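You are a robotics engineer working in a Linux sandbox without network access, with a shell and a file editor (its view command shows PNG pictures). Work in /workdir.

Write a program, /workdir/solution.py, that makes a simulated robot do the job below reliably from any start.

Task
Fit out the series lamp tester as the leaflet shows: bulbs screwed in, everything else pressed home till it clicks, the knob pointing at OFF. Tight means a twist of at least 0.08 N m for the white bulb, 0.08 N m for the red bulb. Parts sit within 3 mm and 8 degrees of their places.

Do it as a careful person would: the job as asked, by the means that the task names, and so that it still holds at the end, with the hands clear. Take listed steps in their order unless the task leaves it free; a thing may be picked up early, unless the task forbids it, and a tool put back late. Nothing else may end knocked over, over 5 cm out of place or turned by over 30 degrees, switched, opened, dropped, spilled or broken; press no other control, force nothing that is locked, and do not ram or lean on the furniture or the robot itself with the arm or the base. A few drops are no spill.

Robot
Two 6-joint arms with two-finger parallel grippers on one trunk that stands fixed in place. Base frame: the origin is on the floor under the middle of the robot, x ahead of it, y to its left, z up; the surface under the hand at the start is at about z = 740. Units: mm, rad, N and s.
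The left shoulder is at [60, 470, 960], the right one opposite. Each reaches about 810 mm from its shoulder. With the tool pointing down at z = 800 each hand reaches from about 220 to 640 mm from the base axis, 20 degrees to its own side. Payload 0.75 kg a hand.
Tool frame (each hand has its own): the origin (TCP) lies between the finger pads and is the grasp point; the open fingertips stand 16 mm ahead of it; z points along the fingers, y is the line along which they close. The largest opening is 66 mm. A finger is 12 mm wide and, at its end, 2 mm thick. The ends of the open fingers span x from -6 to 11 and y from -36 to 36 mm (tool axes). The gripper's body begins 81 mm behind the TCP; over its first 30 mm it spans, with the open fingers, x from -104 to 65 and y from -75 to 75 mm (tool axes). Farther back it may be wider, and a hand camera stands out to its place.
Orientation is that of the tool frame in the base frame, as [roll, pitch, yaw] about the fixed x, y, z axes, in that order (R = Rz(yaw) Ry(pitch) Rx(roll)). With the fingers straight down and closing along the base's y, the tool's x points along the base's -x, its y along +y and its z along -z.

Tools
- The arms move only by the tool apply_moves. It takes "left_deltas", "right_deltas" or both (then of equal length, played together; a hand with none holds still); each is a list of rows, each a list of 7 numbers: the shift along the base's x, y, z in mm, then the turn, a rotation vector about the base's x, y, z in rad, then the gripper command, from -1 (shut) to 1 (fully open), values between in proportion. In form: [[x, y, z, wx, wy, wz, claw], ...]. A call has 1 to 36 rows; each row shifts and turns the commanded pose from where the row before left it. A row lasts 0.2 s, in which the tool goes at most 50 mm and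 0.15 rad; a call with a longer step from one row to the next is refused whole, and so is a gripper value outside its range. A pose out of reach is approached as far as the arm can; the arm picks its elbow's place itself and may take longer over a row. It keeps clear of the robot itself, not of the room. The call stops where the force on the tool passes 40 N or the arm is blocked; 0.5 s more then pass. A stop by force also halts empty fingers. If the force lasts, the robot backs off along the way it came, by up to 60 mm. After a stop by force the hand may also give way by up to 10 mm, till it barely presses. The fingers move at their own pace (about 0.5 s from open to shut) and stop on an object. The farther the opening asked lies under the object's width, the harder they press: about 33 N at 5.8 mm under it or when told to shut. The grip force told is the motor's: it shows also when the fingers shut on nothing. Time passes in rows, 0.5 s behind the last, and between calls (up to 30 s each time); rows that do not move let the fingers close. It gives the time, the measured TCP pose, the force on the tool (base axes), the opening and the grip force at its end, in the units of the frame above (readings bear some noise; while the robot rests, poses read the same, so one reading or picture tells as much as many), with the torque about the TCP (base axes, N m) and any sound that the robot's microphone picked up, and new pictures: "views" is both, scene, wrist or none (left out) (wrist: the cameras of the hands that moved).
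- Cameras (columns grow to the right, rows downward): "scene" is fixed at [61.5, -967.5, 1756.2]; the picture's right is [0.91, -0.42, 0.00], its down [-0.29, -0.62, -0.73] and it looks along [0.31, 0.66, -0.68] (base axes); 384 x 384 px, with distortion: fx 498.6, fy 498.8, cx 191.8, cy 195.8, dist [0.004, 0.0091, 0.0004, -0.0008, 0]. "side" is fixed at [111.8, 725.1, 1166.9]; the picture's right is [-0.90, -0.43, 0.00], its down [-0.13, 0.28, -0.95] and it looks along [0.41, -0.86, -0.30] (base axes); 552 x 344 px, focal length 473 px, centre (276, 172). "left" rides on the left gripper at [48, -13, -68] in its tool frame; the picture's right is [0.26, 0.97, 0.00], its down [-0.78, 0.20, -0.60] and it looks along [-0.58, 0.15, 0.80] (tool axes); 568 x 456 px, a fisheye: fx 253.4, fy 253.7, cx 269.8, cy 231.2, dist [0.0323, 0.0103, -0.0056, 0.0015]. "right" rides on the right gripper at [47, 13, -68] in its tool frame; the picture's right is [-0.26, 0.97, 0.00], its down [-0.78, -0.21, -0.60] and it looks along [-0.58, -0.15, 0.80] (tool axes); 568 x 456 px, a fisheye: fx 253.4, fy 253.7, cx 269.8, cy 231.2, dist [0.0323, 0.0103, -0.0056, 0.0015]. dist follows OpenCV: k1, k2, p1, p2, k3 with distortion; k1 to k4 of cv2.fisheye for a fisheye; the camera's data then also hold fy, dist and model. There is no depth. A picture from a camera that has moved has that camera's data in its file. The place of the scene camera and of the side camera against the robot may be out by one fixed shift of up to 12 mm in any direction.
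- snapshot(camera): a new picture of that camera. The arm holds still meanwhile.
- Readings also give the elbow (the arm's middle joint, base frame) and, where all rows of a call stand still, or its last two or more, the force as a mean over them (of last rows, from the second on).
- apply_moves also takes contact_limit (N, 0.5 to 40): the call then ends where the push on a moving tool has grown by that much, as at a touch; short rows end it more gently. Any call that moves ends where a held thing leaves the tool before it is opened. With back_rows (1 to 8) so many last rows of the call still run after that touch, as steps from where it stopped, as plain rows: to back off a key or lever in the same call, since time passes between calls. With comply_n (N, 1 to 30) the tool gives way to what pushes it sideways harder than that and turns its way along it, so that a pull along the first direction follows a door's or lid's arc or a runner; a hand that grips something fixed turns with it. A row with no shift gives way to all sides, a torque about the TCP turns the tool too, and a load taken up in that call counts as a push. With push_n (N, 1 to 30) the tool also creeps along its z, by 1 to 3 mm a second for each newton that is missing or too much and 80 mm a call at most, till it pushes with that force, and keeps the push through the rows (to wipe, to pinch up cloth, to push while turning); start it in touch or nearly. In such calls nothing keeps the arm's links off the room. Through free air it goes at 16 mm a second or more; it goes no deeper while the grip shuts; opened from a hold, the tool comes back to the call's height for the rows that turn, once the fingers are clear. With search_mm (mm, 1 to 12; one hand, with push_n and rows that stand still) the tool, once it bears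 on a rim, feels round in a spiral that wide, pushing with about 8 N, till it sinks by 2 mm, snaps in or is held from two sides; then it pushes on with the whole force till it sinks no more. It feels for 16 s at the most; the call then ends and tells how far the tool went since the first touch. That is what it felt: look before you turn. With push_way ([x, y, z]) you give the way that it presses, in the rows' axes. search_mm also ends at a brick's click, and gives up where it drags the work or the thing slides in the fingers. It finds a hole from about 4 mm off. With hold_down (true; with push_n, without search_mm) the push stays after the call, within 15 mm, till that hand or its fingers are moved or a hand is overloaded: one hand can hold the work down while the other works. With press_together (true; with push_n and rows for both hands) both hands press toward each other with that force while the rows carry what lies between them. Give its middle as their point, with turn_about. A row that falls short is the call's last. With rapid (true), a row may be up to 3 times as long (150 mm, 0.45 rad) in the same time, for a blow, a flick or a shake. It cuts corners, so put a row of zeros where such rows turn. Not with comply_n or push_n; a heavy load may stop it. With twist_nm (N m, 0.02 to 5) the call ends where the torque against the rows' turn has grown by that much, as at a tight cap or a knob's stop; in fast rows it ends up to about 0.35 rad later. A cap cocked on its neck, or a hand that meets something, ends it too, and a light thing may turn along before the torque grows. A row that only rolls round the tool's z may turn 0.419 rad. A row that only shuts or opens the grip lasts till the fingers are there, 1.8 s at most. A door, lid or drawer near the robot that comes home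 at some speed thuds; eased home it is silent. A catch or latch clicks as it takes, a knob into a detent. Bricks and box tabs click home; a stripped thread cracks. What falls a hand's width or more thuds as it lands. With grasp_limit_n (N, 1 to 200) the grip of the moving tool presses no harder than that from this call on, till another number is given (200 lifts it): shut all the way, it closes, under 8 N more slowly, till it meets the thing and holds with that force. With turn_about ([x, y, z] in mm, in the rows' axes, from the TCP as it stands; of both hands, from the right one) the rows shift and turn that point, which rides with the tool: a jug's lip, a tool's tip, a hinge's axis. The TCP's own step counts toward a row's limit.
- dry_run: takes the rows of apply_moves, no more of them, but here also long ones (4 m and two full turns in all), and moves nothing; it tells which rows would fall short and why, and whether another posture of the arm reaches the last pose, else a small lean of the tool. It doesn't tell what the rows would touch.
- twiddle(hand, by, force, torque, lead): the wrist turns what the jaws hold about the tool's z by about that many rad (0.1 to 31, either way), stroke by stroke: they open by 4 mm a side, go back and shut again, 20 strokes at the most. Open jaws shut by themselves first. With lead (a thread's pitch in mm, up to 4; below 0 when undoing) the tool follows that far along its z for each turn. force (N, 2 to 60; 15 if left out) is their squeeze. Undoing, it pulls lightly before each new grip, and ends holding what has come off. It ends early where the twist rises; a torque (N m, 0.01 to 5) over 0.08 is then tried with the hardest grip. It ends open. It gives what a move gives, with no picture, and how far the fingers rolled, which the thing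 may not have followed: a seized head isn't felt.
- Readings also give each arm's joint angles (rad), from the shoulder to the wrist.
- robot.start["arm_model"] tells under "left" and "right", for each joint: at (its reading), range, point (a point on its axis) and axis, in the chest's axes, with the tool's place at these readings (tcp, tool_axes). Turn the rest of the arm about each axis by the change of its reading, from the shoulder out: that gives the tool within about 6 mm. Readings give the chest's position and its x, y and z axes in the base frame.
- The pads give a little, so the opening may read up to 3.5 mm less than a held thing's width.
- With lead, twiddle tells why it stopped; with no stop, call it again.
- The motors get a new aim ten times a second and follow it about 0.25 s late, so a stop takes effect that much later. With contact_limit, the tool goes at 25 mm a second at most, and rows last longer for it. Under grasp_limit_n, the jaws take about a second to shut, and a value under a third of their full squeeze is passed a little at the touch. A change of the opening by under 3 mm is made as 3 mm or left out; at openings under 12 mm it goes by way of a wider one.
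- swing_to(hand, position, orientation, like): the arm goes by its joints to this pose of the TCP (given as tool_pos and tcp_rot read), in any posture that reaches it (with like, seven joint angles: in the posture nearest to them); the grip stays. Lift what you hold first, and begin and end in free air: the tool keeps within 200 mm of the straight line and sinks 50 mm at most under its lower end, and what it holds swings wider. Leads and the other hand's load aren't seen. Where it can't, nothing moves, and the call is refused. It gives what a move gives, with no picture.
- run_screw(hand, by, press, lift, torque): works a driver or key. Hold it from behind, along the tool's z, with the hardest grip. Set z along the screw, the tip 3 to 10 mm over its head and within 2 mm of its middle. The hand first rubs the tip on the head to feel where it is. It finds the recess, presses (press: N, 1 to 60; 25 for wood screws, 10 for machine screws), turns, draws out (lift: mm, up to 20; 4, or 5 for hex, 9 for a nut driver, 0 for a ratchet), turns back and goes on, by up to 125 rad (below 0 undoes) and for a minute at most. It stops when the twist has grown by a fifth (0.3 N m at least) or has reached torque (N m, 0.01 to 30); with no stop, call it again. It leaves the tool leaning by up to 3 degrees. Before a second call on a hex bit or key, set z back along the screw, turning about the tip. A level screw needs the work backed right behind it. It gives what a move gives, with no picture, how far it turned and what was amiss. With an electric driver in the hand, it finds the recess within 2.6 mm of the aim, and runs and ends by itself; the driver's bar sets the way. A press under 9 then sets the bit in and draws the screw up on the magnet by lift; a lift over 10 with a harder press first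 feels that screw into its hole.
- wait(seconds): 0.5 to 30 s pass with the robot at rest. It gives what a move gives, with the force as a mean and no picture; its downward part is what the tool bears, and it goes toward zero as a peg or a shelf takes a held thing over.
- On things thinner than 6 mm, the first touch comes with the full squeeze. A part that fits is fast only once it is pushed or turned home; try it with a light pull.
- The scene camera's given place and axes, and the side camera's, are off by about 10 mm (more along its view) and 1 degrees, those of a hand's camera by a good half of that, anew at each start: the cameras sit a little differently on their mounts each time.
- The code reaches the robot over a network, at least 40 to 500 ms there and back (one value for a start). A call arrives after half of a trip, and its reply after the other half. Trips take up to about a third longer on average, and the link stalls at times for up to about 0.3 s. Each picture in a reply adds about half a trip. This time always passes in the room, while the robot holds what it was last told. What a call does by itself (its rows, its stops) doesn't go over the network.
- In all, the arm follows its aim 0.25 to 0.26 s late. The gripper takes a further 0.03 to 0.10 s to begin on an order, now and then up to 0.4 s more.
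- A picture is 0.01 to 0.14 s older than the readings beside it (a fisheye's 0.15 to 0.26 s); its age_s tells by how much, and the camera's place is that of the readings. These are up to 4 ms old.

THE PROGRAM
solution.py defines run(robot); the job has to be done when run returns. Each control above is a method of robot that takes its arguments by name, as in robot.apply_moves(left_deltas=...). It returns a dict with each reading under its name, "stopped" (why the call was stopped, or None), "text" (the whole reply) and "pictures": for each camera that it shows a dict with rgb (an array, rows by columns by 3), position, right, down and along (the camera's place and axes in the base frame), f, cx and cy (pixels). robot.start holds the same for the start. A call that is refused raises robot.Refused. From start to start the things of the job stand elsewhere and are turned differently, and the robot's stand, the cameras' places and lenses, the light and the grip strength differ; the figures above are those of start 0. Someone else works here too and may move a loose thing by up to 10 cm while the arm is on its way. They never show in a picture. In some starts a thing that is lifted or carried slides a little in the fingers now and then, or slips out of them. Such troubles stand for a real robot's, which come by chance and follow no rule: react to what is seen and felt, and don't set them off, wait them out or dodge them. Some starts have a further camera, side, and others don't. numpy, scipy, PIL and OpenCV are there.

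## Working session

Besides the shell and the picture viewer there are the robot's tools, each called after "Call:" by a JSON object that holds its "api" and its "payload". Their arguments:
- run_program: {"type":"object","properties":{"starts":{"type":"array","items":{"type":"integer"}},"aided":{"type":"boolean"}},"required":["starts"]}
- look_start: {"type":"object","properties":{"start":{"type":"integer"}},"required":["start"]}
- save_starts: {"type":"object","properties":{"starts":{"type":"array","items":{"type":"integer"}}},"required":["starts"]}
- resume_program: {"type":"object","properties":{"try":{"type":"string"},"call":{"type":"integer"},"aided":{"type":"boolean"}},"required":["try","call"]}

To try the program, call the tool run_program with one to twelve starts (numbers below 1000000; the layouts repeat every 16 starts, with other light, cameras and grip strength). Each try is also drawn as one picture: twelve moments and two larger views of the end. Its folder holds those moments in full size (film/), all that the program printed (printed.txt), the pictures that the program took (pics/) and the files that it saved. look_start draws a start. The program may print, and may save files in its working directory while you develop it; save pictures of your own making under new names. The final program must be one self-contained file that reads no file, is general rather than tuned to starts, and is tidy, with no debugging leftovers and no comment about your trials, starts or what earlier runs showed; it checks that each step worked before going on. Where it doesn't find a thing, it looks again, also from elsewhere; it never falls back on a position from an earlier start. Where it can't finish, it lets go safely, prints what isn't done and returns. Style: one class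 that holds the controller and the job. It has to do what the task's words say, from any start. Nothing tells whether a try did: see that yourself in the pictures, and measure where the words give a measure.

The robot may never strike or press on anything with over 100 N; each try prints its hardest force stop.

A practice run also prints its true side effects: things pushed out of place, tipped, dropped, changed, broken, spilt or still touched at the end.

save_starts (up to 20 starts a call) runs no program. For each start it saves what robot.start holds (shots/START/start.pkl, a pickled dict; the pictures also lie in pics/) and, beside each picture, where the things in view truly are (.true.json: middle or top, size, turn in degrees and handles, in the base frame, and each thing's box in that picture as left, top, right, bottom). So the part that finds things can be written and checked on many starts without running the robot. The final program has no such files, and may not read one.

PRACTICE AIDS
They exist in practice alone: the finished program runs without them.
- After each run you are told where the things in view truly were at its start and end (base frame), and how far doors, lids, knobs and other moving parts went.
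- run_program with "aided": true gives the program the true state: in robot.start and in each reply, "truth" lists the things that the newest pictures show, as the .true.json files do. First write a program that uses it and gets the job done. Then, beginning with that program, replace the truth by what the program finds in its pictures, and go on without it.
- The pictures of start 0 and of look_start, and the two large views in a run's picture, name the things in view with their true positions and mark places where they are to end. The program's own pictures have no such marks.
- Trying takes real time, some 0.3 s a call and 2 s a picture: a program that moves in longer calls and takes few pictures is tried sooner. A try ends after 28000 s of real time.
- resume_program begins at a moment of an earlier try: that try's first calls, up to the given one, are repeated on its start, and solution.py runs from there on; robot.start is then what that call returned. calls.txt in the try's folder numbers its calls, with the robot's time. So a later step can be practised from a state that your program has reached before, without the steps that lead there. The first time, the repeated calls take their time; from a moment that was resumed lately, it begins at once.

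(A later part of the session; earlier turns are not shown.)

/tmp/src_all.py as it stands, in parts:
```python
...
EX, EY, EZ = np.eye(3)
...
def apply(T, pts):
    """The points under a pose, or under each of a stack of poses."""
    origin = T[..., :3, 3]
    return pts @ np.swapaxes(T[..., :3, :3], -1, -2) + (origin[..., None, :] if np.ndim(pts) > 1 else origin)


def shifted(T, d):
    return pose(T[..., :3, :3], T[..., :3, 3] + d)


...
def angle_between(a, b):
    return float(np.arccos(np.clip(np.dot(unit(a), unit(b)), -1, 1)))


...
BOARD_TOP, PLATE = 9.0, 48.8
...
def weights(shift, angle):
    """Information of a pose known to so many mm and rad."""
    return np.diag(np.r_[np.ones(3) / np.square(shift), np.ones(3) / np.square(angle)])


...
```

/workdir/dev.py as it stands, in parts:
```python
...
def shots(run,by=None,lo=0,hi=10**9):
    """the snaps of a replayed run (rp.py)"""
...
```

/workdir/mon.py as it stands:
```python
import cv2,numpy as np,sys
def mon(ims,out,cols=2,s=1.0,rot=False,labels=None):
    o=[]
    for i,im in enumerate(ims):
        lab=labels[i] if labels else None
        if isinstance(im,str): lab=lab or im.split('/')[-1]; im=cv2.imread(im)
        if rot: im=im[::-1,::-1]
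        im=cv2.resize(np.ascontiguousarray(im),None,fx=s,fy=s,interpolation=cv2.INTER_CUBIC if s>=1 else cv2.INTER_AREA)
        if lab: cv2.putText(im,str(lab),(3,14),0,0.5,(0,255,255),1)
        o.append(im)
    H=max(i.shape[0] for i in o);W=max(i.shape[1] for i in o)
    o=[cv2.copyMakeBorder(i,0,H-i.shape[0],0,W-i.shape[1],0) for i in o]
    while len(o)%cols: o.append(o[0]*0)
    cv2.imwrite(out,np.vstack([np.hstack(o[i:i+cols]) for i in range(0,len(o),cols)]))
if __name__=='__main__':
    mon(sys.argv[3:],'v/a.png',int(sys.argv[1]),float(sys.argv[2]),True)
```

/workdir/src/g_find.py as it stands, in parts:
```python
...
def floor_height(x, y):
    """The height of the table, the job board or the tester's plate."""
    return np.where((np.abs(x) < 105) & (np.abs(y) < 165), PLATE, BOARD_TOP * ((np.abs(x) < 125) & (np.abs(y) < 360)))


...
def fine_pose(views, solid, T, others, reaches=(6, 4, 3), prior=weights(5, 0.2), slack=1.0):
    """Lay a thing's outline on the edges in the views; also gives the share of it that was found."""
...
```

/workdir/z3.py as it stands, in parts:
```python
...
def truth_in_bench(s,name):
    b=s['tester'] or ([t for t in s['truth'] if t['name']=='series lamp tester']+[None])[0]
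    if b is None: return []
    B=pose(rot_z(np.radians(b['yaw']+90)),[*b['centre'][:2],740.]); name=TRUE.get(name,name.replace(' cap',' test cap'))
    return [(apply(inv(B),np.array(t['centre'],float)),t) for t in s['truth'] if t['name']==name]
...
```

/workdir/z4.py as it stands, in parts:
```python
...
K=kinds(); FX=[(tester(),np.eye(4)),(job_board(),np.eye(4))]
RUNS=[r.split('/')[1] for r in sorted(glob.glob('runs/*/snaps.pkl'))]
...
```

```bash
cd /workdir; cat z2.py; cat z1.py; timeout 250 python3 z2.py | cut -c1-200 | tail -50
```

```text
import pickle,sys,numpy as np,re
for run in sys.argv[1:]:
    L=open(f'runs/{run}/log.txt').read().split('\n'); kind=None; ns={}
    for l in L:
        if l.startswith('=='): kind=l.split('[')[0][3:].strip()
        if 'press with' in l: ns[int(l.split()[0][1:])]=kind
    f=open(f'runs/{run}/calls.pkl','rb'); n=-1; out=[]; pend=None
    while 1:
        try: e=pickle.load(f)
        except EOFError: break
        if e[0]=='note': continue
        n+=1
        if n in ns: pend=ns[n]
        if pend and e[0]=='snapshot' and e[2].get('truth'):
            if 'cap' in pend:
                t=[t for t in e[2]['truth'] if t['name']==pend.replace(' cap',' test cap')]; b=[t for t in e[2]['truth'] if t['name']=='series lamp tester']
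                if t and b: out.append('%s#%d %s t%d'%(pend[0],n,(np.array(t[0]['centre'])-[*b[0]['centre'][:2],815]-{'g':(-45,20,0),'b':(-45,75,0),'y':(-45,125,0)}[pend[0]]).astype(int).tolist(),t[0]['tilt']))
            pend=None
    print(run,*out)
"""press stats"""
import re,glob,sys
for f in sorted(glob.glob('runs/02[4-9]_*/log.txt')+glob.glob('runs/0[3-9]*/log.txt')):
    kind=None;cur=None;out=[]
    for l in open(f):
        if l.startswith('=='): kind=l.split('[')[0][3:].strip().replace(' capacitor','')
        m=re.search(r'press with (\w+) \[([^\]]*)\]',l)
        if m: cur=dict(kind=kind,z=float(m.group(2).split()[2]),n=l.split()[0],f=None,snap=False); out.append(cur)
        if 'touch' in l: cur=dict(kind=kind,z=0,n=l.split()[0],f=None,snap=False,grip=True); out.append(cur)
        m=re.search(r' push (\d+) ',l)
        if m and cur: cur['f']=int(m.group(1))
        if 'snap' in l and cur: cur['snap']=True
    print(f[5:-8],' '.join('%s:%s%s%s'%(c['kind'][:3],'g' if c.get('grip') else '',c['f'],'' if c['snap'] else 'x') for c in out if c['f'] and (c['snap'] or not c.get('grip'))))
```

```bash
cd /workdir; cat src/f_vision.py; cat ed.py; cat lg.sh
```

```text
# ---------------------------------------------------------------- seeing

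def tones(rgb):
    """Hue as two log ratios, and log brightness."""
    v = np.log(np.maximum(rgb, 0) + 12.0)
    return np.stack([v[..., 0] - v[..., 1], v[..., 2] - v[..., 1], v.mean(-1)], -1)


def mismatch(tone, paint):
    """The squared distance of tones from a paint, in units of its spread."""
    p, light = PAINTS[paint], tone[..., 2]
    warmer = WARMER_IN_SHADE[paint] * np.maximum(4.1 - light, 0)
    a, b = tone[..., 0] - p[..., 0] - warmer, tone[..., 1] - p[..., 1] + warmer
    c, s = np.cos(p[..., 2]), np.sin(p[..., 2])
    hue = (((a * c + b * s) / p[..., 3]) ** 2 + ((b * c - a * s) / p[..., 4]) ** 2) / np.maximum(5.0 - light, 1) ** 2
    return hue + (np.maximum(p[..., 5] - light, 0) / 0.12) ** 2 + (np.maximum(light - p[..., 6], 0) / 0.1) ** 2


def likeness(tone, paint, slack=1.0):
    """How well tones suit a paint, from 0 to 1."""
    return 1 / (1 + (mismatch(tone, paint) / (12 * slack ** 2)) ** 2)


def density(tone, paint):
    """How likely tones are for a paint; china may also mirror a coloured light."""
    def matt(paint):
        p = PAINTS[paint]
        return 0.16 / (1 + mismatch(tone, paint) / 6) ** 4 / (p[..., 3] * p[..., 4] * (p[..., 6] - p[..., 5] + 0.3))

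    return matt(paint) + (0.15 * (paint == CHINA) * matt(SHEEN) if np.any(paint == CHINA) else 0)


def sample(image, uv):
    flat = uv.reshape(-1, 2).astype(np.float32)
    n, depth = len(flat), image.shape[2:]
    grid = np.resize(flat, (n // 1024 + 1, 1024, 2))
    return cv2.remap(image, grid, None, cv2.INTER_LINEAR).reshape(-1, *depth)[:n].reshape(uv.shape[:-1] + depth)


class View:
    """One picture of a hand's camera, with the camera's pose."""

    def __init__(self, rgb, lens, camera, fingers, gain):
        self.raw, self.lens, self.camera, self.fingers = rgb, lens, camera, fingers
        self.hidden = (cv2.dilate(fingers, np.ones((7, 7), np.uint8)) > 0) | lens.rim
        self.balance(gain)

    def balance(self, gain):
        self.image = np.uint16(cv2.GaussianBlur(self.raw * np.float32(64 * np.asarray(gain)), (0, 0), 0.6))

    @property
    def eye(self):
        return self.camera[:3, 3]

    def project(self, P):
        return self.lens.project((P - self.eye) @ self.camera[:3, :3])

    def rays(self, uv):
        return self.lens.rays(uv) @ self.camera[:3, :3].T

    def sees(self, uv):
        u, v = np.round(uv[..., 0]).astype(int), np.round(uv[..., 1]).astype(int)
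        ok = (u >= 0) & (u < self.lens.width) & (v >= 0) & (v < self.lens.height)
        ok[ok] = ~self.hidden[v[ok], u[ok]]
        return ok

    def colours(self, uv):
        return sample(self.image, uv) / np.float32(64)

    def cast(self, things, uv):
        """Depth, thing, piece and paint behind each pixel; `things` lists (solid, pose)."""
        rays = self.rays(uv)
        depth, (thing, piece, paint) = np.full(len(uv), np.inf), np.full((3, len(uv)), -1)
        for k, (solid, T) in enumerate(things):
            d, i, p = solid.cast((self.eye - T[:3, 3]) @ T[:3, :3], rays @ T[:3, :3])
            first = d < depth
            depth[first], thing[first], piece[first], paint[first] = d[first], k, i[first], p[first]
        return depth, thing, piece, paint

    def normals(self, P, ways):
        uv = self.project(P)
        return uv, unit(self.project(P + 0.01 * ways) - uv)[:, ::-1] * [1, -1]

    def edges(self, things, reach, spacing=3.0, slack=1.0):
        """Find the outline of the first of `things` near where it should be; the others may hide it."""
        solid, T = things[0]
        P, ways, owner = solid.outline((self.eye - T[:3, 3]) @ T[:3, :3], spacing / self.lens.f[0])
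        P = apply(T, P)
        uv, normal = self.normals(P, ways @ T[:3, :3].T)
        ok = self.sees(uv)
        P, uv, normal, owner = P[ok], uv[ok], normal[ok], owner[ok]
        _, thing, piece, paint = self.cast(things, np.r_[uv - 0.7 * normal, uv + 0.7 * normal])
        own, paint = ((thing == 0) & (piece == np.tile(owner, 2))).reshape(2, -1), paint.reshape(2, -1)
        ok = own.any(0) & ((paint[0] != paint[1]) | (thing.reshape(2, -1) != 0).any(0))
        flip = ~own[0]
        normal[flip], paint[:, flip] = -normal[flip], paint[::-1, flip]
        return Edges(self, P[ok], uv[ok], normal[ok], paint[0, ok], paint[1, ok], reach, slack)


class Edges:
    """Model points and, across each, the places in the picture that look like its edge."""

    def __init__(self, view, P, uv, normal, inner, outer, reach, slack):
        self.P, self.uv, self.normal, self.inner, self.outer, self.view = P, uv, normal, inner, outer, view
        t = np.arange(-reach - 3, reach + 4)
        line = uv[:, None] + t[:, None] * normal[:, None]
        along = normal[:, None, ::-1] * [0.6, -0.6]
        c = (view.colours(line + along) + view.colours(line - along)) / 2
        slope = np.linalg.norm(c[:, 2:] - c[:, :-2], axis=-1)[:, 1:-1]
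        before, here, after = slope[:, :-2], slope[:, 1:-1], slope[:, 2:]
        a, b = c[:, 1:-5], c[:, 5:-1]
        step = np.linalg.norm(b - a, axis=-1) / (np.linalg.norm(a + b, axis=-1) / 2 + 30)
        seen = view.sees(line)
        i, j = np.nonzero((here >= before) & (here > after) & (step > 0.06) & seen[:, 1:-5] & seen[:, 5:-1])
        a, b = tones(a[i, j]), tones(b[i, j])
        suits = likeness(a, inner[i], slack)
        beyond = np.where(outer[i] >= 0, likeness(b, outer[i], slack), 0.8)
        beyond *= np.clip(1.3 - likeness(b, inner[i], slack) / (suits + 0.02), 0.1, 1)
        score = np.zeros(here.shape)
        score[i, j] = np.clip(step[i, j] / 0.25, 0, 1) * np.sqrt(suits * beyond)
        shift = (before - after) / np.minimum(2 * (before - 2 * here + after), -1e-6)
        best = np.argsort(-score, 1)[:, :3]
        self.score = np.take_along_axis(score, best, 1)
        self.offset = np.take_along_axis(t[3:-3] + np.clip(shift, -0.5, 0.5), best, 1)

    def jacobian(self, pivot):
        g = np.stack([((self.view.project(self.P + 0.01 * e) - self.uv) * self.normal).sum(1) for e in np.eye(3)], 1) * 100
        return np.c_[g, np.cross(self.P - pivot, g)]


def agreement(offset, score, moved, scale):
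    """For each model point: its best edge's weight and offset, were the point moved so."""
    w = score / (1 + ((offset - moved[..., None]) / scale) ** 2) ** 2
    best = w.argmax(-1)[..., None]
    return np.take_along_axis(w, best, -1)[..., 0], np.take_along_axis(np.broadcast_to(offset, w.shape), best, -1)[..., 0]


def align(edge_sets, pivot, prior, pull, scales, start=None):
    """The nudge about `pivot` that lays model edges on seen ones, held toward `pull` by the weights `prior`.

    Also gives the information from the edges alone and the share of them that was found."""
    J = np.concatenate([e.jacobian(pivot) for e in edge_sets])
    offset, score = (np.concatenate([getattr(e, name) for e in edge_sets]) for name in ("offset", "score"))
    x = np.zeros(6) if start is None else start
    for scale in scales:
        w, target = agreement(offset, score, J @ x, scale)
        w = w / (4 * scale ** 2)
        H = J.T @ (J * w[:, None])
        x = np.linalg.solve(H + prior, J.T @ (w * target) + prior @ pull)
    return x, H, agreement(offset, score, J @ x, 1.5)[0].sum() / (len(J) + 5)


def weights(shift, angle):
    """Information of a pose known to so many mm and rad."""
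    return np.diag(np.r_[np.ones(3) / np.square(shift), np.ones(3) / np.square(angle)])


def moved(T, pivot, x):
    return shifted(turned_about(T, pivot, x[3:]), x[:3])


def locate_camera(view, things, landmarks, shift, angle):
    """Correct the view's camera by so many of the first `things`, from a pose good to about `shift` and `angle`."""
    guess, prior = view.camera, weights(shift, angle)
    reach = int(np.clip(3 * view.lens.f[0] * np.hypot(angle, shift / 200), 4, 36))
    slack = 1.0 if reach < 10 else 1.6
    while True:
        sets = [view.edges(things[k:] + things[:k], reach, 3.0 if reach < 10 else 7.0, slack) for k in range(landmarks)]
        count, start = sum(len(edges.P) for edges in sets), None
        if count < 30:
            view.camera = guess
            return np.zeros((6, 6)), 0.0
        if reach > 12:
            turns = np.stack(combinations(*[np.linspace(-1, 1, 15) * reach / view.lens.f[0]] * 3), -1)
            few = slice(None, None, count // 250 + 1)
            votes = sum(agreement(e.offset[few], e.score[few], turns @ e.jacobian(view.eye)[few, 3:].T, reach / 6)[0].sum(1) for e in sets)
            start = np.r_[0, 0, 0, turns[votes.argmax()]]
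        scales = np.geomspace(reach / 3.5, max(reach / 12, 0.6), 10)
        x, H, found = align(sets, view.eye, prior, difference(view.camera, guess), scales, start)
        view.camera = nudged(view.camera, -x)
        if reach <= 3:
            return H, found
        reach = max(3, reach // 3)


def locate_mount(lens, mount, shots):
    """The camera's pose on the hand, from (picture, opening) pairs that show the fingers against something light."""
    given = mount
    for reach in (48, 32, 16, 8, 4, 3):
        sets = []
        for rgb, gap in shots:
            view = View(rgb, lens, mount, np.zeros(rgb.shape[:2], np.uint8), 1.0)
            mask = finger_mask(lens, mount, gap)
            P, ways = finger_edges(gap)
            uv, normal = view.normals(P, ways)
            ok = view.sees(uv + 4 * normal) & view.sees(uv - 4 * normal)
            P, uv, normal = P[ok], uv[ok], normal[ok]
            a, b = (mask[tuple(np.round(uv + s * normal).astype(int).T[::-1])] for s in (-1.6, 1.6))
            normal[b > a] *= -1
            ok = a != b
            sets.append(Edges(view, P[ok], uv[ok], normal[ok], np.full(ok.sum(), BLACK), np.full(ok.sum(), -1), reach, 2.0))
        x, _, found = align(sets, mount[:3, 3], weights(6, 0.015), difference(mount, given), np.geomspace(reach, reach / 6, 10))
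        mount = nudged(mount, -x)
    return mount, found


def plan_view(view, solid, height):
    """The rough pose of the bench in a view whose camera is given in the robot's frame, and how well it matches."""
    cell, paints = 4.0, (CREAM, CREAM, RED, BLUE, GREEN, YELLOW, BOARD)
    x, y = np.meshgrid(np.arange(50, 1100, cell), np.arange(-750, 750, cell), indexing="ij")
    uv = view.project(np.stack([x, y, np.full_like(x, height + PLATE)], -1))
    tone, seen = tones(view.colours(uv)), view.sees(uv)
    maps = [cv2.GaussianBlur(np.float32(likeness(tone, paint, 1.5) * seen), (0, 0), 1.5) for paint in paints]
    u, v = combinations(*[np.arange(-50, 51) * cell] * 2)
    best = 0.0, None
    for yaw in np.radians(np.arange(-32, 33, 4)):
        top = solid.cast(np.array([0, 0, 1e5]), unit(np.c_[u, v, np.full_like(u, PLATE - 1e5)] @ rot_z(yaw)))[2].reshape(101, 101)
        score = 0
        for paint, seen_paint in zip(paints, maps):
            mask = top == paint
            template = np.float32(mask / max(mask.sum(), 1) - ~mask / (~mask).sum())
            score = score + np.sqrt(cv2.filter2D(seen_paint, -1, template, borderType=cv2.BORDER_CONSTANT).clip(0)) / len(paints)
        k = score.argmax()
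        if score.flat[k] > best[0]:
            best = score.flat[k], pose(rot_z(yaw), [x.flat[k], y.flat[k], height])
    return best


def white_balance(view, things, casts):
    """Balance the view by the plate and the board in it; `casts` gathers the camera's colour cast over its pictures."""
    uv = view.lens.pixels[::8, ::8].reshape(-1, 2)
    uv = uv[view.sees(uv)]
    paint, colours, exposures = view.cast(things, uv)[3], sample(view.raw, uv), []
    for which, wanted in ((CREAM, [215, 202, 167]), (BOARD, [132, 108, 73])):
        if (paint == which).sum() > 80:
            seen = np.median(colours[paint == which], 0)
            gain = np.log(wanted / np.maximum(seen, 1))
            exposures.append(gain[1])
            if seen.max() < 235:
                casts.append(gain - gain[1])
    gain = np.exp(np.median(casts or [np.zeros(3)], 0) + np.clip(np.mean(exposures or [0]), -0.3, 0.3))
    view.balance(gain)
    return gain
def sub(f,a,b,n=1):
    f='/workdir/'+(f if '.' in f else __import__('glob').glob('/workdir/src/%s_*.py'%f)[0][9:])
    s=open(f).read(); assert s.count(a)>=1,(f,a); assert n!=1 or s.count(a)==1,('many',f,a); open(f,'w').write(s.replace(a,b))
def between(f,a,b,new):
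    """replace from the start of a up to (not including) b; b=None: to the end"""
    f='/workdir/'+(f if '.' in f else __import__('glob').glob('/workdir/src/%s_*.py'%f)[0][9:])
    s=open(f).read(); assert s.count(a)==1,(f,a,s.count(a)); i=s.index(a); j=len(s) if b is None else s.index(b,i+1); open(f,'w').write(s[:i]+new+s[j:])
#!/bin/bash
# lg.sh run from to [exclude]: log lines between call numbers
awk -v a=$2 -v b=$3 '/^#/{n=substr($1,2)+0} n>=a&&n<=b' runs/$1/log.txt | grep -vE "${4:-^checkpoint}" | sed -E 's/np.float64//g; s/ +/ /g; s/\[ /[/g; s/ \]/]/g; s/capacitor/cap/g; s/ t[0-9]+ / /; s/stopped in row.*/STOP/' | cut -c1-${5:-170}
```

```bash
cd /workdir; python3 z1.py; python3 z2.py $(ls runs | grep -E '^025') | cut -c1-260
```

```text
024_start32 len:g15 kno:18 lin:18 lin:18 lin:22 fus:18 fus:14 gre:g15 blu:18 yel:18
024_start33 len:14 kno:18 lin:18 lin:18 lin:14 fus:18 fus:14x fus:14x fus:18 gre:18 blu:18 yel:18
024_start37 len:g15 kno:22 lin:18 lin:18 lin:22 fus:18 fus:18 gre:22 blu:g15 yel:18
024_start39 len:18 kno:33x kno:33x kno:g15 lin:18 lin:g15 lin:22 fus:18 fus:18 gre:18 blu:18 yel:14
025_start34 len:18 kno:18 lin:g15 lin:33x lin:33x lin:10x lin:18 fus:18 fus:18 gre:26 blu:18 yel:18
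025_start35 len:18 kno:g15 lin:18 lin:18 lin:g15 fus:22 fus:10x fus:22 gre:18 blu:18 yel:10x yel:10
025_start36 len:g15 kno:18 lin:18 lin:18 lin:18 fus:18 fus:18 gre:30 blu:14 yel:14
025_start38 len:g15 kno:18 lin:18 lin:18 lin:18 fus:18 fus:18 gre:33 blu:14 yel:18
025_start40 len:14 kno:18 lin:14 lin:18 lin:18 fus:18 fus:18 gre:33x gre:33x gre:33x gre:30 blu:18 yel:33x yel:33x yel:18
025_start41 len:g15 kno:g15 lin:18 lin:18 lin:g15 fus:33x fus:33x fus:18 fus:18 gre:22 blu:22 yel:33x yel:33x yel:14
025_start42 len:g15 kno:22 lin:22 lin:18 lin:18 fus:18 fus:18 gre:33x gre:33x gre:22 blu:14 yel:18
025_start43 len:g15 kno:g15 lin:18 lin:18 lin:18 fus:18 fus:33x fus:33x
025_start34 g#602 [0, -2, 4] t4 b#652 [-2, 0, 4] t3 y#694 [0, -1, 4] t0
025_start35 g#583 [1, 1, 5] t4 b#621 [-2, -1, 5] t4 y#667 [22, -14, -4] t63 y#704 [1, -1, 4] t1
025_start36 g#414 [2, 0, 5] t4 b#465 [0, -1, 4] t3 y#501 [0, 0, 4] t0
025_start38 g#429 [1, -1, 4] t4 b#479 [0, 0, 4] t0 y#516 [0, -1, 4] t0
025_start40 g#502 [1, -2, 5] t4 g#522 [1, -2, 4] t7 g#546 [1, -2, 4] t7 g#565 [1, -2, 5] t6 b#611 [0, 0, 4] t1 y#649 [-1, -1, 0] t180 y#666 [-1, -1, 0] t180 y#743 [0, -1, 4] t0
025_start41 g#508 [2, 1, 4] t4 b#548 [0, 2, 4] t4 y#585 [-1, 0, 0] t180 y#602 [-1, 0, 0] t180 y#670 [-1, 0, 4] t0
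025_start42 g#472 [0, 0, 0] t180 g#492 [0, -1, 0] t180 g#573 [0, 1, 5] t4 b#617 [1, 0, 4] t1 y#659 [0, -1, 4] t0
025_start43
```

```bash
cd /workdir; cat dev.py | head -90; cat z4.py; cat z3.py | head -40; cat rp.py
```

```text
import glob,pickle,json,sys,os
open('/tmp/src_all.py','w').write(''.join(open(f).read() for f in sorted(glob.glob('/workdir/src/[a-z]_*.py')))+open('/workdir/tap.py').read()); exec(compile(open('/tmp/src_all.py').read(),'/tmp/src_all.py','exec'))
from mon import mon
np.set_printoptions(suppress=True,linewidth=200,precision=2)
def campose(p):
    R=np.c_[p['right'],p['down'],p['along']]; U,_,V=np.linalg.svd(R); return pose(U@V,p['position'])
def toolpose(r,h): return pose(Rotation.from_euler('xyz',r[h+'_tcp_rot']).as_matrix(),r[h+'_tool_pos'])
def snaps(run): return [e for e in pickle.load(open(f'/workdir/runs/{run}/log.pkl','rb')) if e[0]=='snap']
def ortho(pic,T,z,x0,x1,y0,y1,s):
    L=Lens(pic); X,Y=np.meshgrid(np.arange(x1,x0,-1/s),np.arange(y1,y0,-1/s),indexing='ij')
    uv=L.project(apply(inv(T),np.stack([X,Y,X*0+z],-1))).astype(np.float32)
    return cv2.remap(pic['rgb'][...,::-1].copy(),uv[...,0],uv[...,1],cv2.INTER_CUBIC)
def calls(run):
    out=[]
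    with open(f'/workdir/runs/{run}/calls.pkl','rb') as f:
        while True:
            try: e=pickle.load(f)
            except (EOFError,pickle.UnpicklingError): return out
            if e[2] and e[2].get('pictures'):
                for p in e[2]['pictures'].values(): p['rgb']=cv2.imdecode(np.frombuffer(p['rgb'],np.uint8),1)
            out.append(e)
class Done(BaseException): pass
class Replay:
    class Refused(Exception): pass
    def __init__(s,run,stop=10**9):
        s.c=[e for e in calls(run) if e[0]!='note']; s.start=s.c[0][2]; s.n=0; s.stop=stop
    def note(s,*a): pass
    def __getattr__(s,name):
        def call(**kw):
            s.n+=1
            if s.n>=min(len(s.c),s.stop): raise Done()
            assert s.c[s.n][0]==name,(s.n,name,s.c[s.n][0]); return s.c[s.n][2]
        return call
def loadviews(run):
    lens={h:Lens(p) for h,p in calls1(run)['pictures'].items() if h in('left','right')}; V=[]
    for h,png,cam,f,gain,found in pickle.load(open(f'/workdir/runs/{run}/views.pkl','rb')):
        v=View(cv2.imdecode(np.frombuffer(png,np.uint8),1),lens[h],cam,np.unpackbits(f).reshape(456,568),gain); v.hand=h; v.found=found; V.append(v)
    return V
def calls1(run):
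    e=pickle.load(open(f'/workdir/runs/{run}/calls.pkl','rb'))[2]
    for p in e['pictures'].values(): p['rgb']=cv2.imdecode(np.frombuffer(p['rgb'],np.uint8),1)
    return e
def draw(v,things,s=1,box=None,only=None):
    im=cv2.resize(np.clip(v.image/64,0,255).astype(np.uint8)[...,::-1],None,fx=s,fy=s,interpolation=cv2.INTER_CUBIC)
    for k in (range(len(things)) if only is None else only):
        e=v.edges([things[k]]+things[:k]+things[k+1:],2,3.0 if s<3 else 2.0)
        for u in e.uv: cv2.circle(im,tuple(int(round((c+.5)*s-.5)) for c in u),0 if s<3 else 1,(255,0,255),-1)
    if box is not None:
        c,r=box; u,w=v.project(np.array(c,float)); im=cv2.getRectSubPix(im,(2*r*s,2*r*s),((u+.5)*s,(w+.5)*s))
    return im
def shots(run,by=None,lo=0,hi=10**9):
    """the snaps of a replayed run (rp.py)"""
    lens={h:Lens(p) for h,p in calls1(run)['pictures'].items() if h in('left','right')}
    with open(f'/workdir/runs/{run}/snaps.pkl','rb') as f:
        while True:
            try: s=pickle.load(f)
            except EOFError: return
            if lo<=s['n']<=hi and (by is None or by in s['by']):
                L=lens[s['hand']]; s['view']=View(cv2.imdecode(np.frombuffer(s['png'],np.uint8),1),L,s['camera'],finger_mask(L,s['mount'],round(s['gap'])),s['gain']); yield s
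"""inspect sequences of the replayed runs"""
from dev import *
from z3 import crop,truth_in_bench
K=kinds(); FX=[(tester(),np.eye(4)),(job_board(),np.eye(4))]
RUNS=[r.split('/')[1] for r in sorted(glob.glob('runs/*/snaps.pkl'))]
def sequences(run):
    seq=[]
    for s in shots(run):
        if seq:
            a=seq[-1]['parts']; b=s['parts']
            ch=[i for i in range(len(a)) if len(a)==len(b) and not np.allclose(a[i][1],b[i][1])]
            if ch or 'inspect' not in s['by'] or len(a)!=len(b):
                if ch and len(seq)>1:
                    i=ch[0]; yield dict(run=run,n=seq[-1]['n'],kind=K[b[i][0]],T=b[i][1],views=[x['view'] for x in seq[-4:]],others=FX+[(K[n].solid,T) for j,(n,T,_) in enumerate(b) if j!=i],s=seq[-1])
                seq=[]
        if 'inspect' in s['by']: seq.append(s)
def label(e):
    """index of the true twin, for fuses and links"""
    k=e['kind']; c=truth_in_bench(e['s'],k.name)
    if not c: return None
    P=e['T']@k.twins; m=apply(P,(k.top+k.foot)/2*EZ); p,t=min(c,key=lambda c:np.linalg.norm(c[0]-e['T'][:3,3]))
    d=np.linalg.norm(m-p,axis=1); return int(d.argmin()) if d.min()<3.5 else None
from dev import *
def crop(v,P,r=45,s=3):
    u,w=v.project(np.array(P,float)); im=cv2.getRectSubPix(np.clip(v.image/64,0,255).astype(np.uint8)[...,::-1],(2*r,2*r),(float(u),float(w)))
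    return cv2.resize(im,None,fx=s,fy=s,interpolation=cv2.INTER_CUBIC)
def truth_in_bench(s,name):
    b=s['tester'] or ([t for t in s['truth'] if t['name']=='series lamp tester']+[None])[0]
    if b is None: return []
    B=pose(rot_z(np.radians(b['yaw']+90)),[*b['centre'][:2],740.]); name=TRUE.get(name,name.replace(' cap',' test cap'))
    return [(apply(inv(B),np.array(t['centre'],float)),t) for t in s['truth'] if t['name']==name]
if __name__=='__main__':
    ims=[];lab=[]
    for a in sys.argv[1:]:
        run,name,lo,hi=a.split(',')
        for s in shots(run if '_' in run else '025_start'+run,None,int(lo),int(hi)):
            v=s['view']; c=[p for n,p,_ in s['parts'] if n.startswith(name)]
            T=max(c,key=lambda T:unit(T[:3,3]-v.eye)@v.camera[:3,2]-np.linalg.norm(T[:3,3]-v.eye)/300)
            ims.append(crop(v,T[:3,3],60,2)); lab.append('%s#%d %s %.2f'%(run[-2:],s['n'],s['by'][1][:5],unit(v.eye-T[:3,3])@T[:3,2]))
    mon(ims,'v/a.png',6,labels=lab)
"""rp.py run [n0 n1]: replays a run with its own code; saves what every snap saw to runs/X/snaps.pkl"""
import sys,pickle,glob,gzip,io,os,contextlib
run=sys.argv[1]; src=open(f'/workdir/runs/{run}/solution.py').read(); exec(compile(src,'sol','exec'))
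run=sys.argv[1]
class Done(BaseException): pass
def stream():
    with open(f'/workdir/runs/{run}/calls.pkl','rb') as f:
        while True:
            try: e=pickle.load(f)
            except (EOFError,pickle.UnpicklingError): raise Done()
            if e[0]!='note': yield e
class Replay:
    class Refused(Exception): pass
    def __init__(s): s.it=stream(); s.n=-1; s.truth=None; s.start=s.next()[2]
    def next(s):
        e=next(s.it); s.n+=1
        if e[2].get('truth'): s.truth=e[2]['truth']
        for p in (e[2].get('pictures') or {}).values(): s.png=p['rgb']; p['rgb']=cv2.imdecode(np.frombuffer(p['rgb'],np.uint8),1)
        return e
    def __getattr__(s,name):
        def call(**kw):
            e=s.next(); assert e[0]==name,(s.n,name,e[0]); return e[2]
        return call
robot=Replay(); job=Job(robot); checkpoint=lambda job:None; snap=Job.snap; out=open(f'/workdir/runs/{run}/snaps.pkl','wb')
def keep(self,arm):
    v=snap(self,arm); fr=sys._getframe(1); names=[]
    while fr: names.append(fr.f_code.co_name); fr=fr.f_back
    pickle.dump(dict(n=robot.n,by=names[:5],hand=arm.name,png=robot.png,camera=v.camera,mount=arm.mount,gap=self.gap(arm),gain=arm.gain,found=v.found,hold=arm.hold if arm.load else None,
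        load=self.parts.index(arm.load) if arm.load else None,parts=[(p.kind.name,p.pose,p.socket is not None) for p in self.parts],truth=robot.truth,tester=robot.__dict__.get('tester')),out); return v
Job.snap=keep
try:
    with contextlib.redirect_stdout(io.StringIO()): job.work()
except Done: pass
print(run,robot.n)
```

```bash
cd /workdir; cat > c1.py <<'E'
from z4 import *
for run in RUNS:
    out=[]
    for s in shots(run,'press_home'):
        v=s['view']; loose=[(n,T) for n,T,done in s['parts'] if not done and 'cap' in n and floor_height(*T[:2,3])==PLATE]
        if not loose: continue
        n,T0=loose[0]; k=K[n]; S=k.sockets[0]; O=FX+[(K[m].solid,T) for m,T,_ in s['parts'] if m!=n]
        tr=truth_in_bench(s,n)
        T,f=fine_pose([v],k.solid,shifted(S,4*EZ),O,(8,5,3),prior=weights(1.5,0.06))
        lean=(apply(T,k.top*EZ)-apply(S,k.top*EZ)); foot=(apply(T,k.foot*EZ)-apply(S,k.foot*EZ))
        if tr and tr[0][1]['tilt']<20: print(run[-2:],s['n'],n[:3],'top',lean.round(1),'foot',foot.round(1),'f %.2f'%f,'true mid',(tr[0][0]-S[:3,3]).round(0),tr[0][1]['tilt'],'est tilt %.0f'%np.degrees(angle_between(T[:3,2],EZ)))
E
python3 c1.py
```

```text
32 437 blu top [-0.   0.6  4.3] foot [-0.2  0.5  4.3] f 0.43 true mid [0. 0. 5.] 1 est tilt 0
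32 478 yel top [ 0.6 -0.2  3.6] foot [-0.2 -0.5  3.6] f 0.44 true mid [1. 0. 5.] 1 est tilt 1
33 609 gre top [1.9 1.5 4.5] foot [-0.8 -0.3  4.6] f 0.22 true mid [2. 1. 7.] 5 est tilt 4
33 659 blu top [-4.4 -0.3  4.7] foot [ 0.  -0.2  4.9] f 0.49 true mid [-2.  0.  7.] 5 est tilt 5
33 697 yel top [ 0.7 -0.2  3.9] foot [-0.9 -0.4  3.9] f 0.30 true mid [1. 0. 6.] 1 est tilt 2
37 567 gre top [ 1.5 -3.5  5.2] foot [ 0.1 -0.   5.4] f 0.33 true mid [ 0. -2.  5.] 4 est tilt 4
37 688 yel top [ 0.9 -0.1  3.7] foot [ 0.7 -0.2  3.7] f 0.49 true mid [ 0. -1.  5.] 1 est tilt 0
39 486 gre top [-0.   0.1  3.9] foot [ 0.4 -0.2  3.9] f 0.29 true mid [-1.  1.  6.] 4 est tilt 1
39 522 blu top [ 1.2 -0.4  3.4] foot [ 0.2 -0.2  3.4] f 0.50 true mid [0. 0. 5.] 1 est tilt 1
39 560 yel top [0.1 0.4 4.2] foot [ 0.8 -0.1  4.3] f 0.53 true mid [0. 0. 5.] 1 est tilt 1
34 602 gre top [-0.6 -2.6  4.9] foot [0.2 0.1 5. ] f 0.34 true mid [ 0. -2.  5.] 4 est tilt 3
34 652 blu top [-2.3 -0.   3.9] foot [ 0.6 -0.2  4. ] f 0.54 true mid [-2.  0.  5.] 3 est tilt 3
34 694 yel top [ 0.2 -0.7  4.2] foot [-0.2 -0.6  4.3] f 0.38 true mid [ 0. -1.  5.] 0 est tilt 0
35 583 gre top [2.2 1.9 4.8] foot [-0.3 -0.2  4.9] f 0.32 true mid [1. 1. 6.] 4 est tilt 4
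35 621 blu top [-3.6 -1.3  4.4] foot [0.1 0.1 4.5] f 0.54 true mid [-2. -1.  6.] 4 est tilt 5
35 704 yel top [ 0.5 -0.9  3.8] foot [ 0.1 -0.2  3.8] f 0.46 true mid [ 1. -1.  5.] 1 est tilt 1
36 414 gre top [ 2.7 -0.5  4.5] foot [-0.5  0.1  4.6] f 0.35 true mid [2. 0. 6.] 4 est tilt 4
36 465 blu top [ 1.1 -2.4  3.6] foot [0.5 0.3 3.6] f 0.52 true mid [ 1. -1.  5.] 3 est tilt 3
36 501 yel top [-0.1 -0.2  3.8] foot [-0.5 -0.4  3.9] f 0.37 true mid [0. 0. 5.] 0 est tilt 1
38 429 gre top [ 2.5 -2.1  5.3] foot [-0.1  0.2  5.4] f 0.30 true mid [ 2. -1.  5.] 4 est tilt 4
38 479 blu top [ 0.4 -0.5  3.2] foot [-0.3 -0.3  3.2] f 0.50 true mid [0. 0. 5.] 0 est tilt 1
38 516 yel top [-0.3 -0.8  4.1] foot [-0.2 -0.4  4.1] f 0.39 true mid [ 0. -1.  5.] 0 est tilt 0
40 502 gre top [-0.  -1.9  3.9] foot [0.2 0.3 3.9] f 0.31 true mid [ 1. -2.  6.] 4 est tilt 2
40 522 gre top [-0.6 -2.   3.9] foot [0.1 0.4 4. ] f 0.24 true mid [ 2. -2.  5.] 7 est tilt 3
40 548 gre top [-1.2 -2.3  3.9] foot [0.  0.4 4. ] f 0.24 true mid [ 1. -2.  5.] 7 est tilt 3
40 565 gre top [-0.7 -2.3  4. ] foot [-0.1  0.4  4.1] f 0.27 true mid [ 1. -2.  6.] 6 est tilt 3
40 611 blu top [1.2 0.4 3.4] foot [0.4 0.  3.4] f 0.56 true mid [0. 0. 5.] 1 est tilt 1
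40 743 yel top [0.9 0.2 4. ] foot [0.9 0.1 4. ] f 0.52 true mid [ 0. -1.  5.] 0 est tilt 0
41 508 gre top [2.2 2.  4.3] foot [-0.3  0.1  4.4] f 0.33 true mid [2. 1. 5.] 4 est tilt 4
41 548 blu top [0.9 2.9 4. ] foot [-0.9 -0.4  4.2] f 0.55 true mid [0. 2. 5.] 4 est tilt 4
41 670 yel top [ 0.  -0.5  4. ] foot [-0.1 -0.6  4. ] f 0.43 true mid [-1.  0.  5.] 0 est tilt 0
42 573 gre top [-0.2  3.5  4.6] foot [-0.4  0.   4.7] f 0.33 true mid [0. 1. 6.] 4 est tilt 4
42 617 blu top [ 1.1 -0.1  3.2] foot [-0.7 -0.2  3.2] f 0.45 true mid [1. 0. 5.] 1 est tilt 2
42 659 yel top [ 0.5 -0.5  4.1] foot [ 0.7 -0.2  4.1] f 0.48 true mid [ 0. -1.  5.] 0 est tilt 0
```

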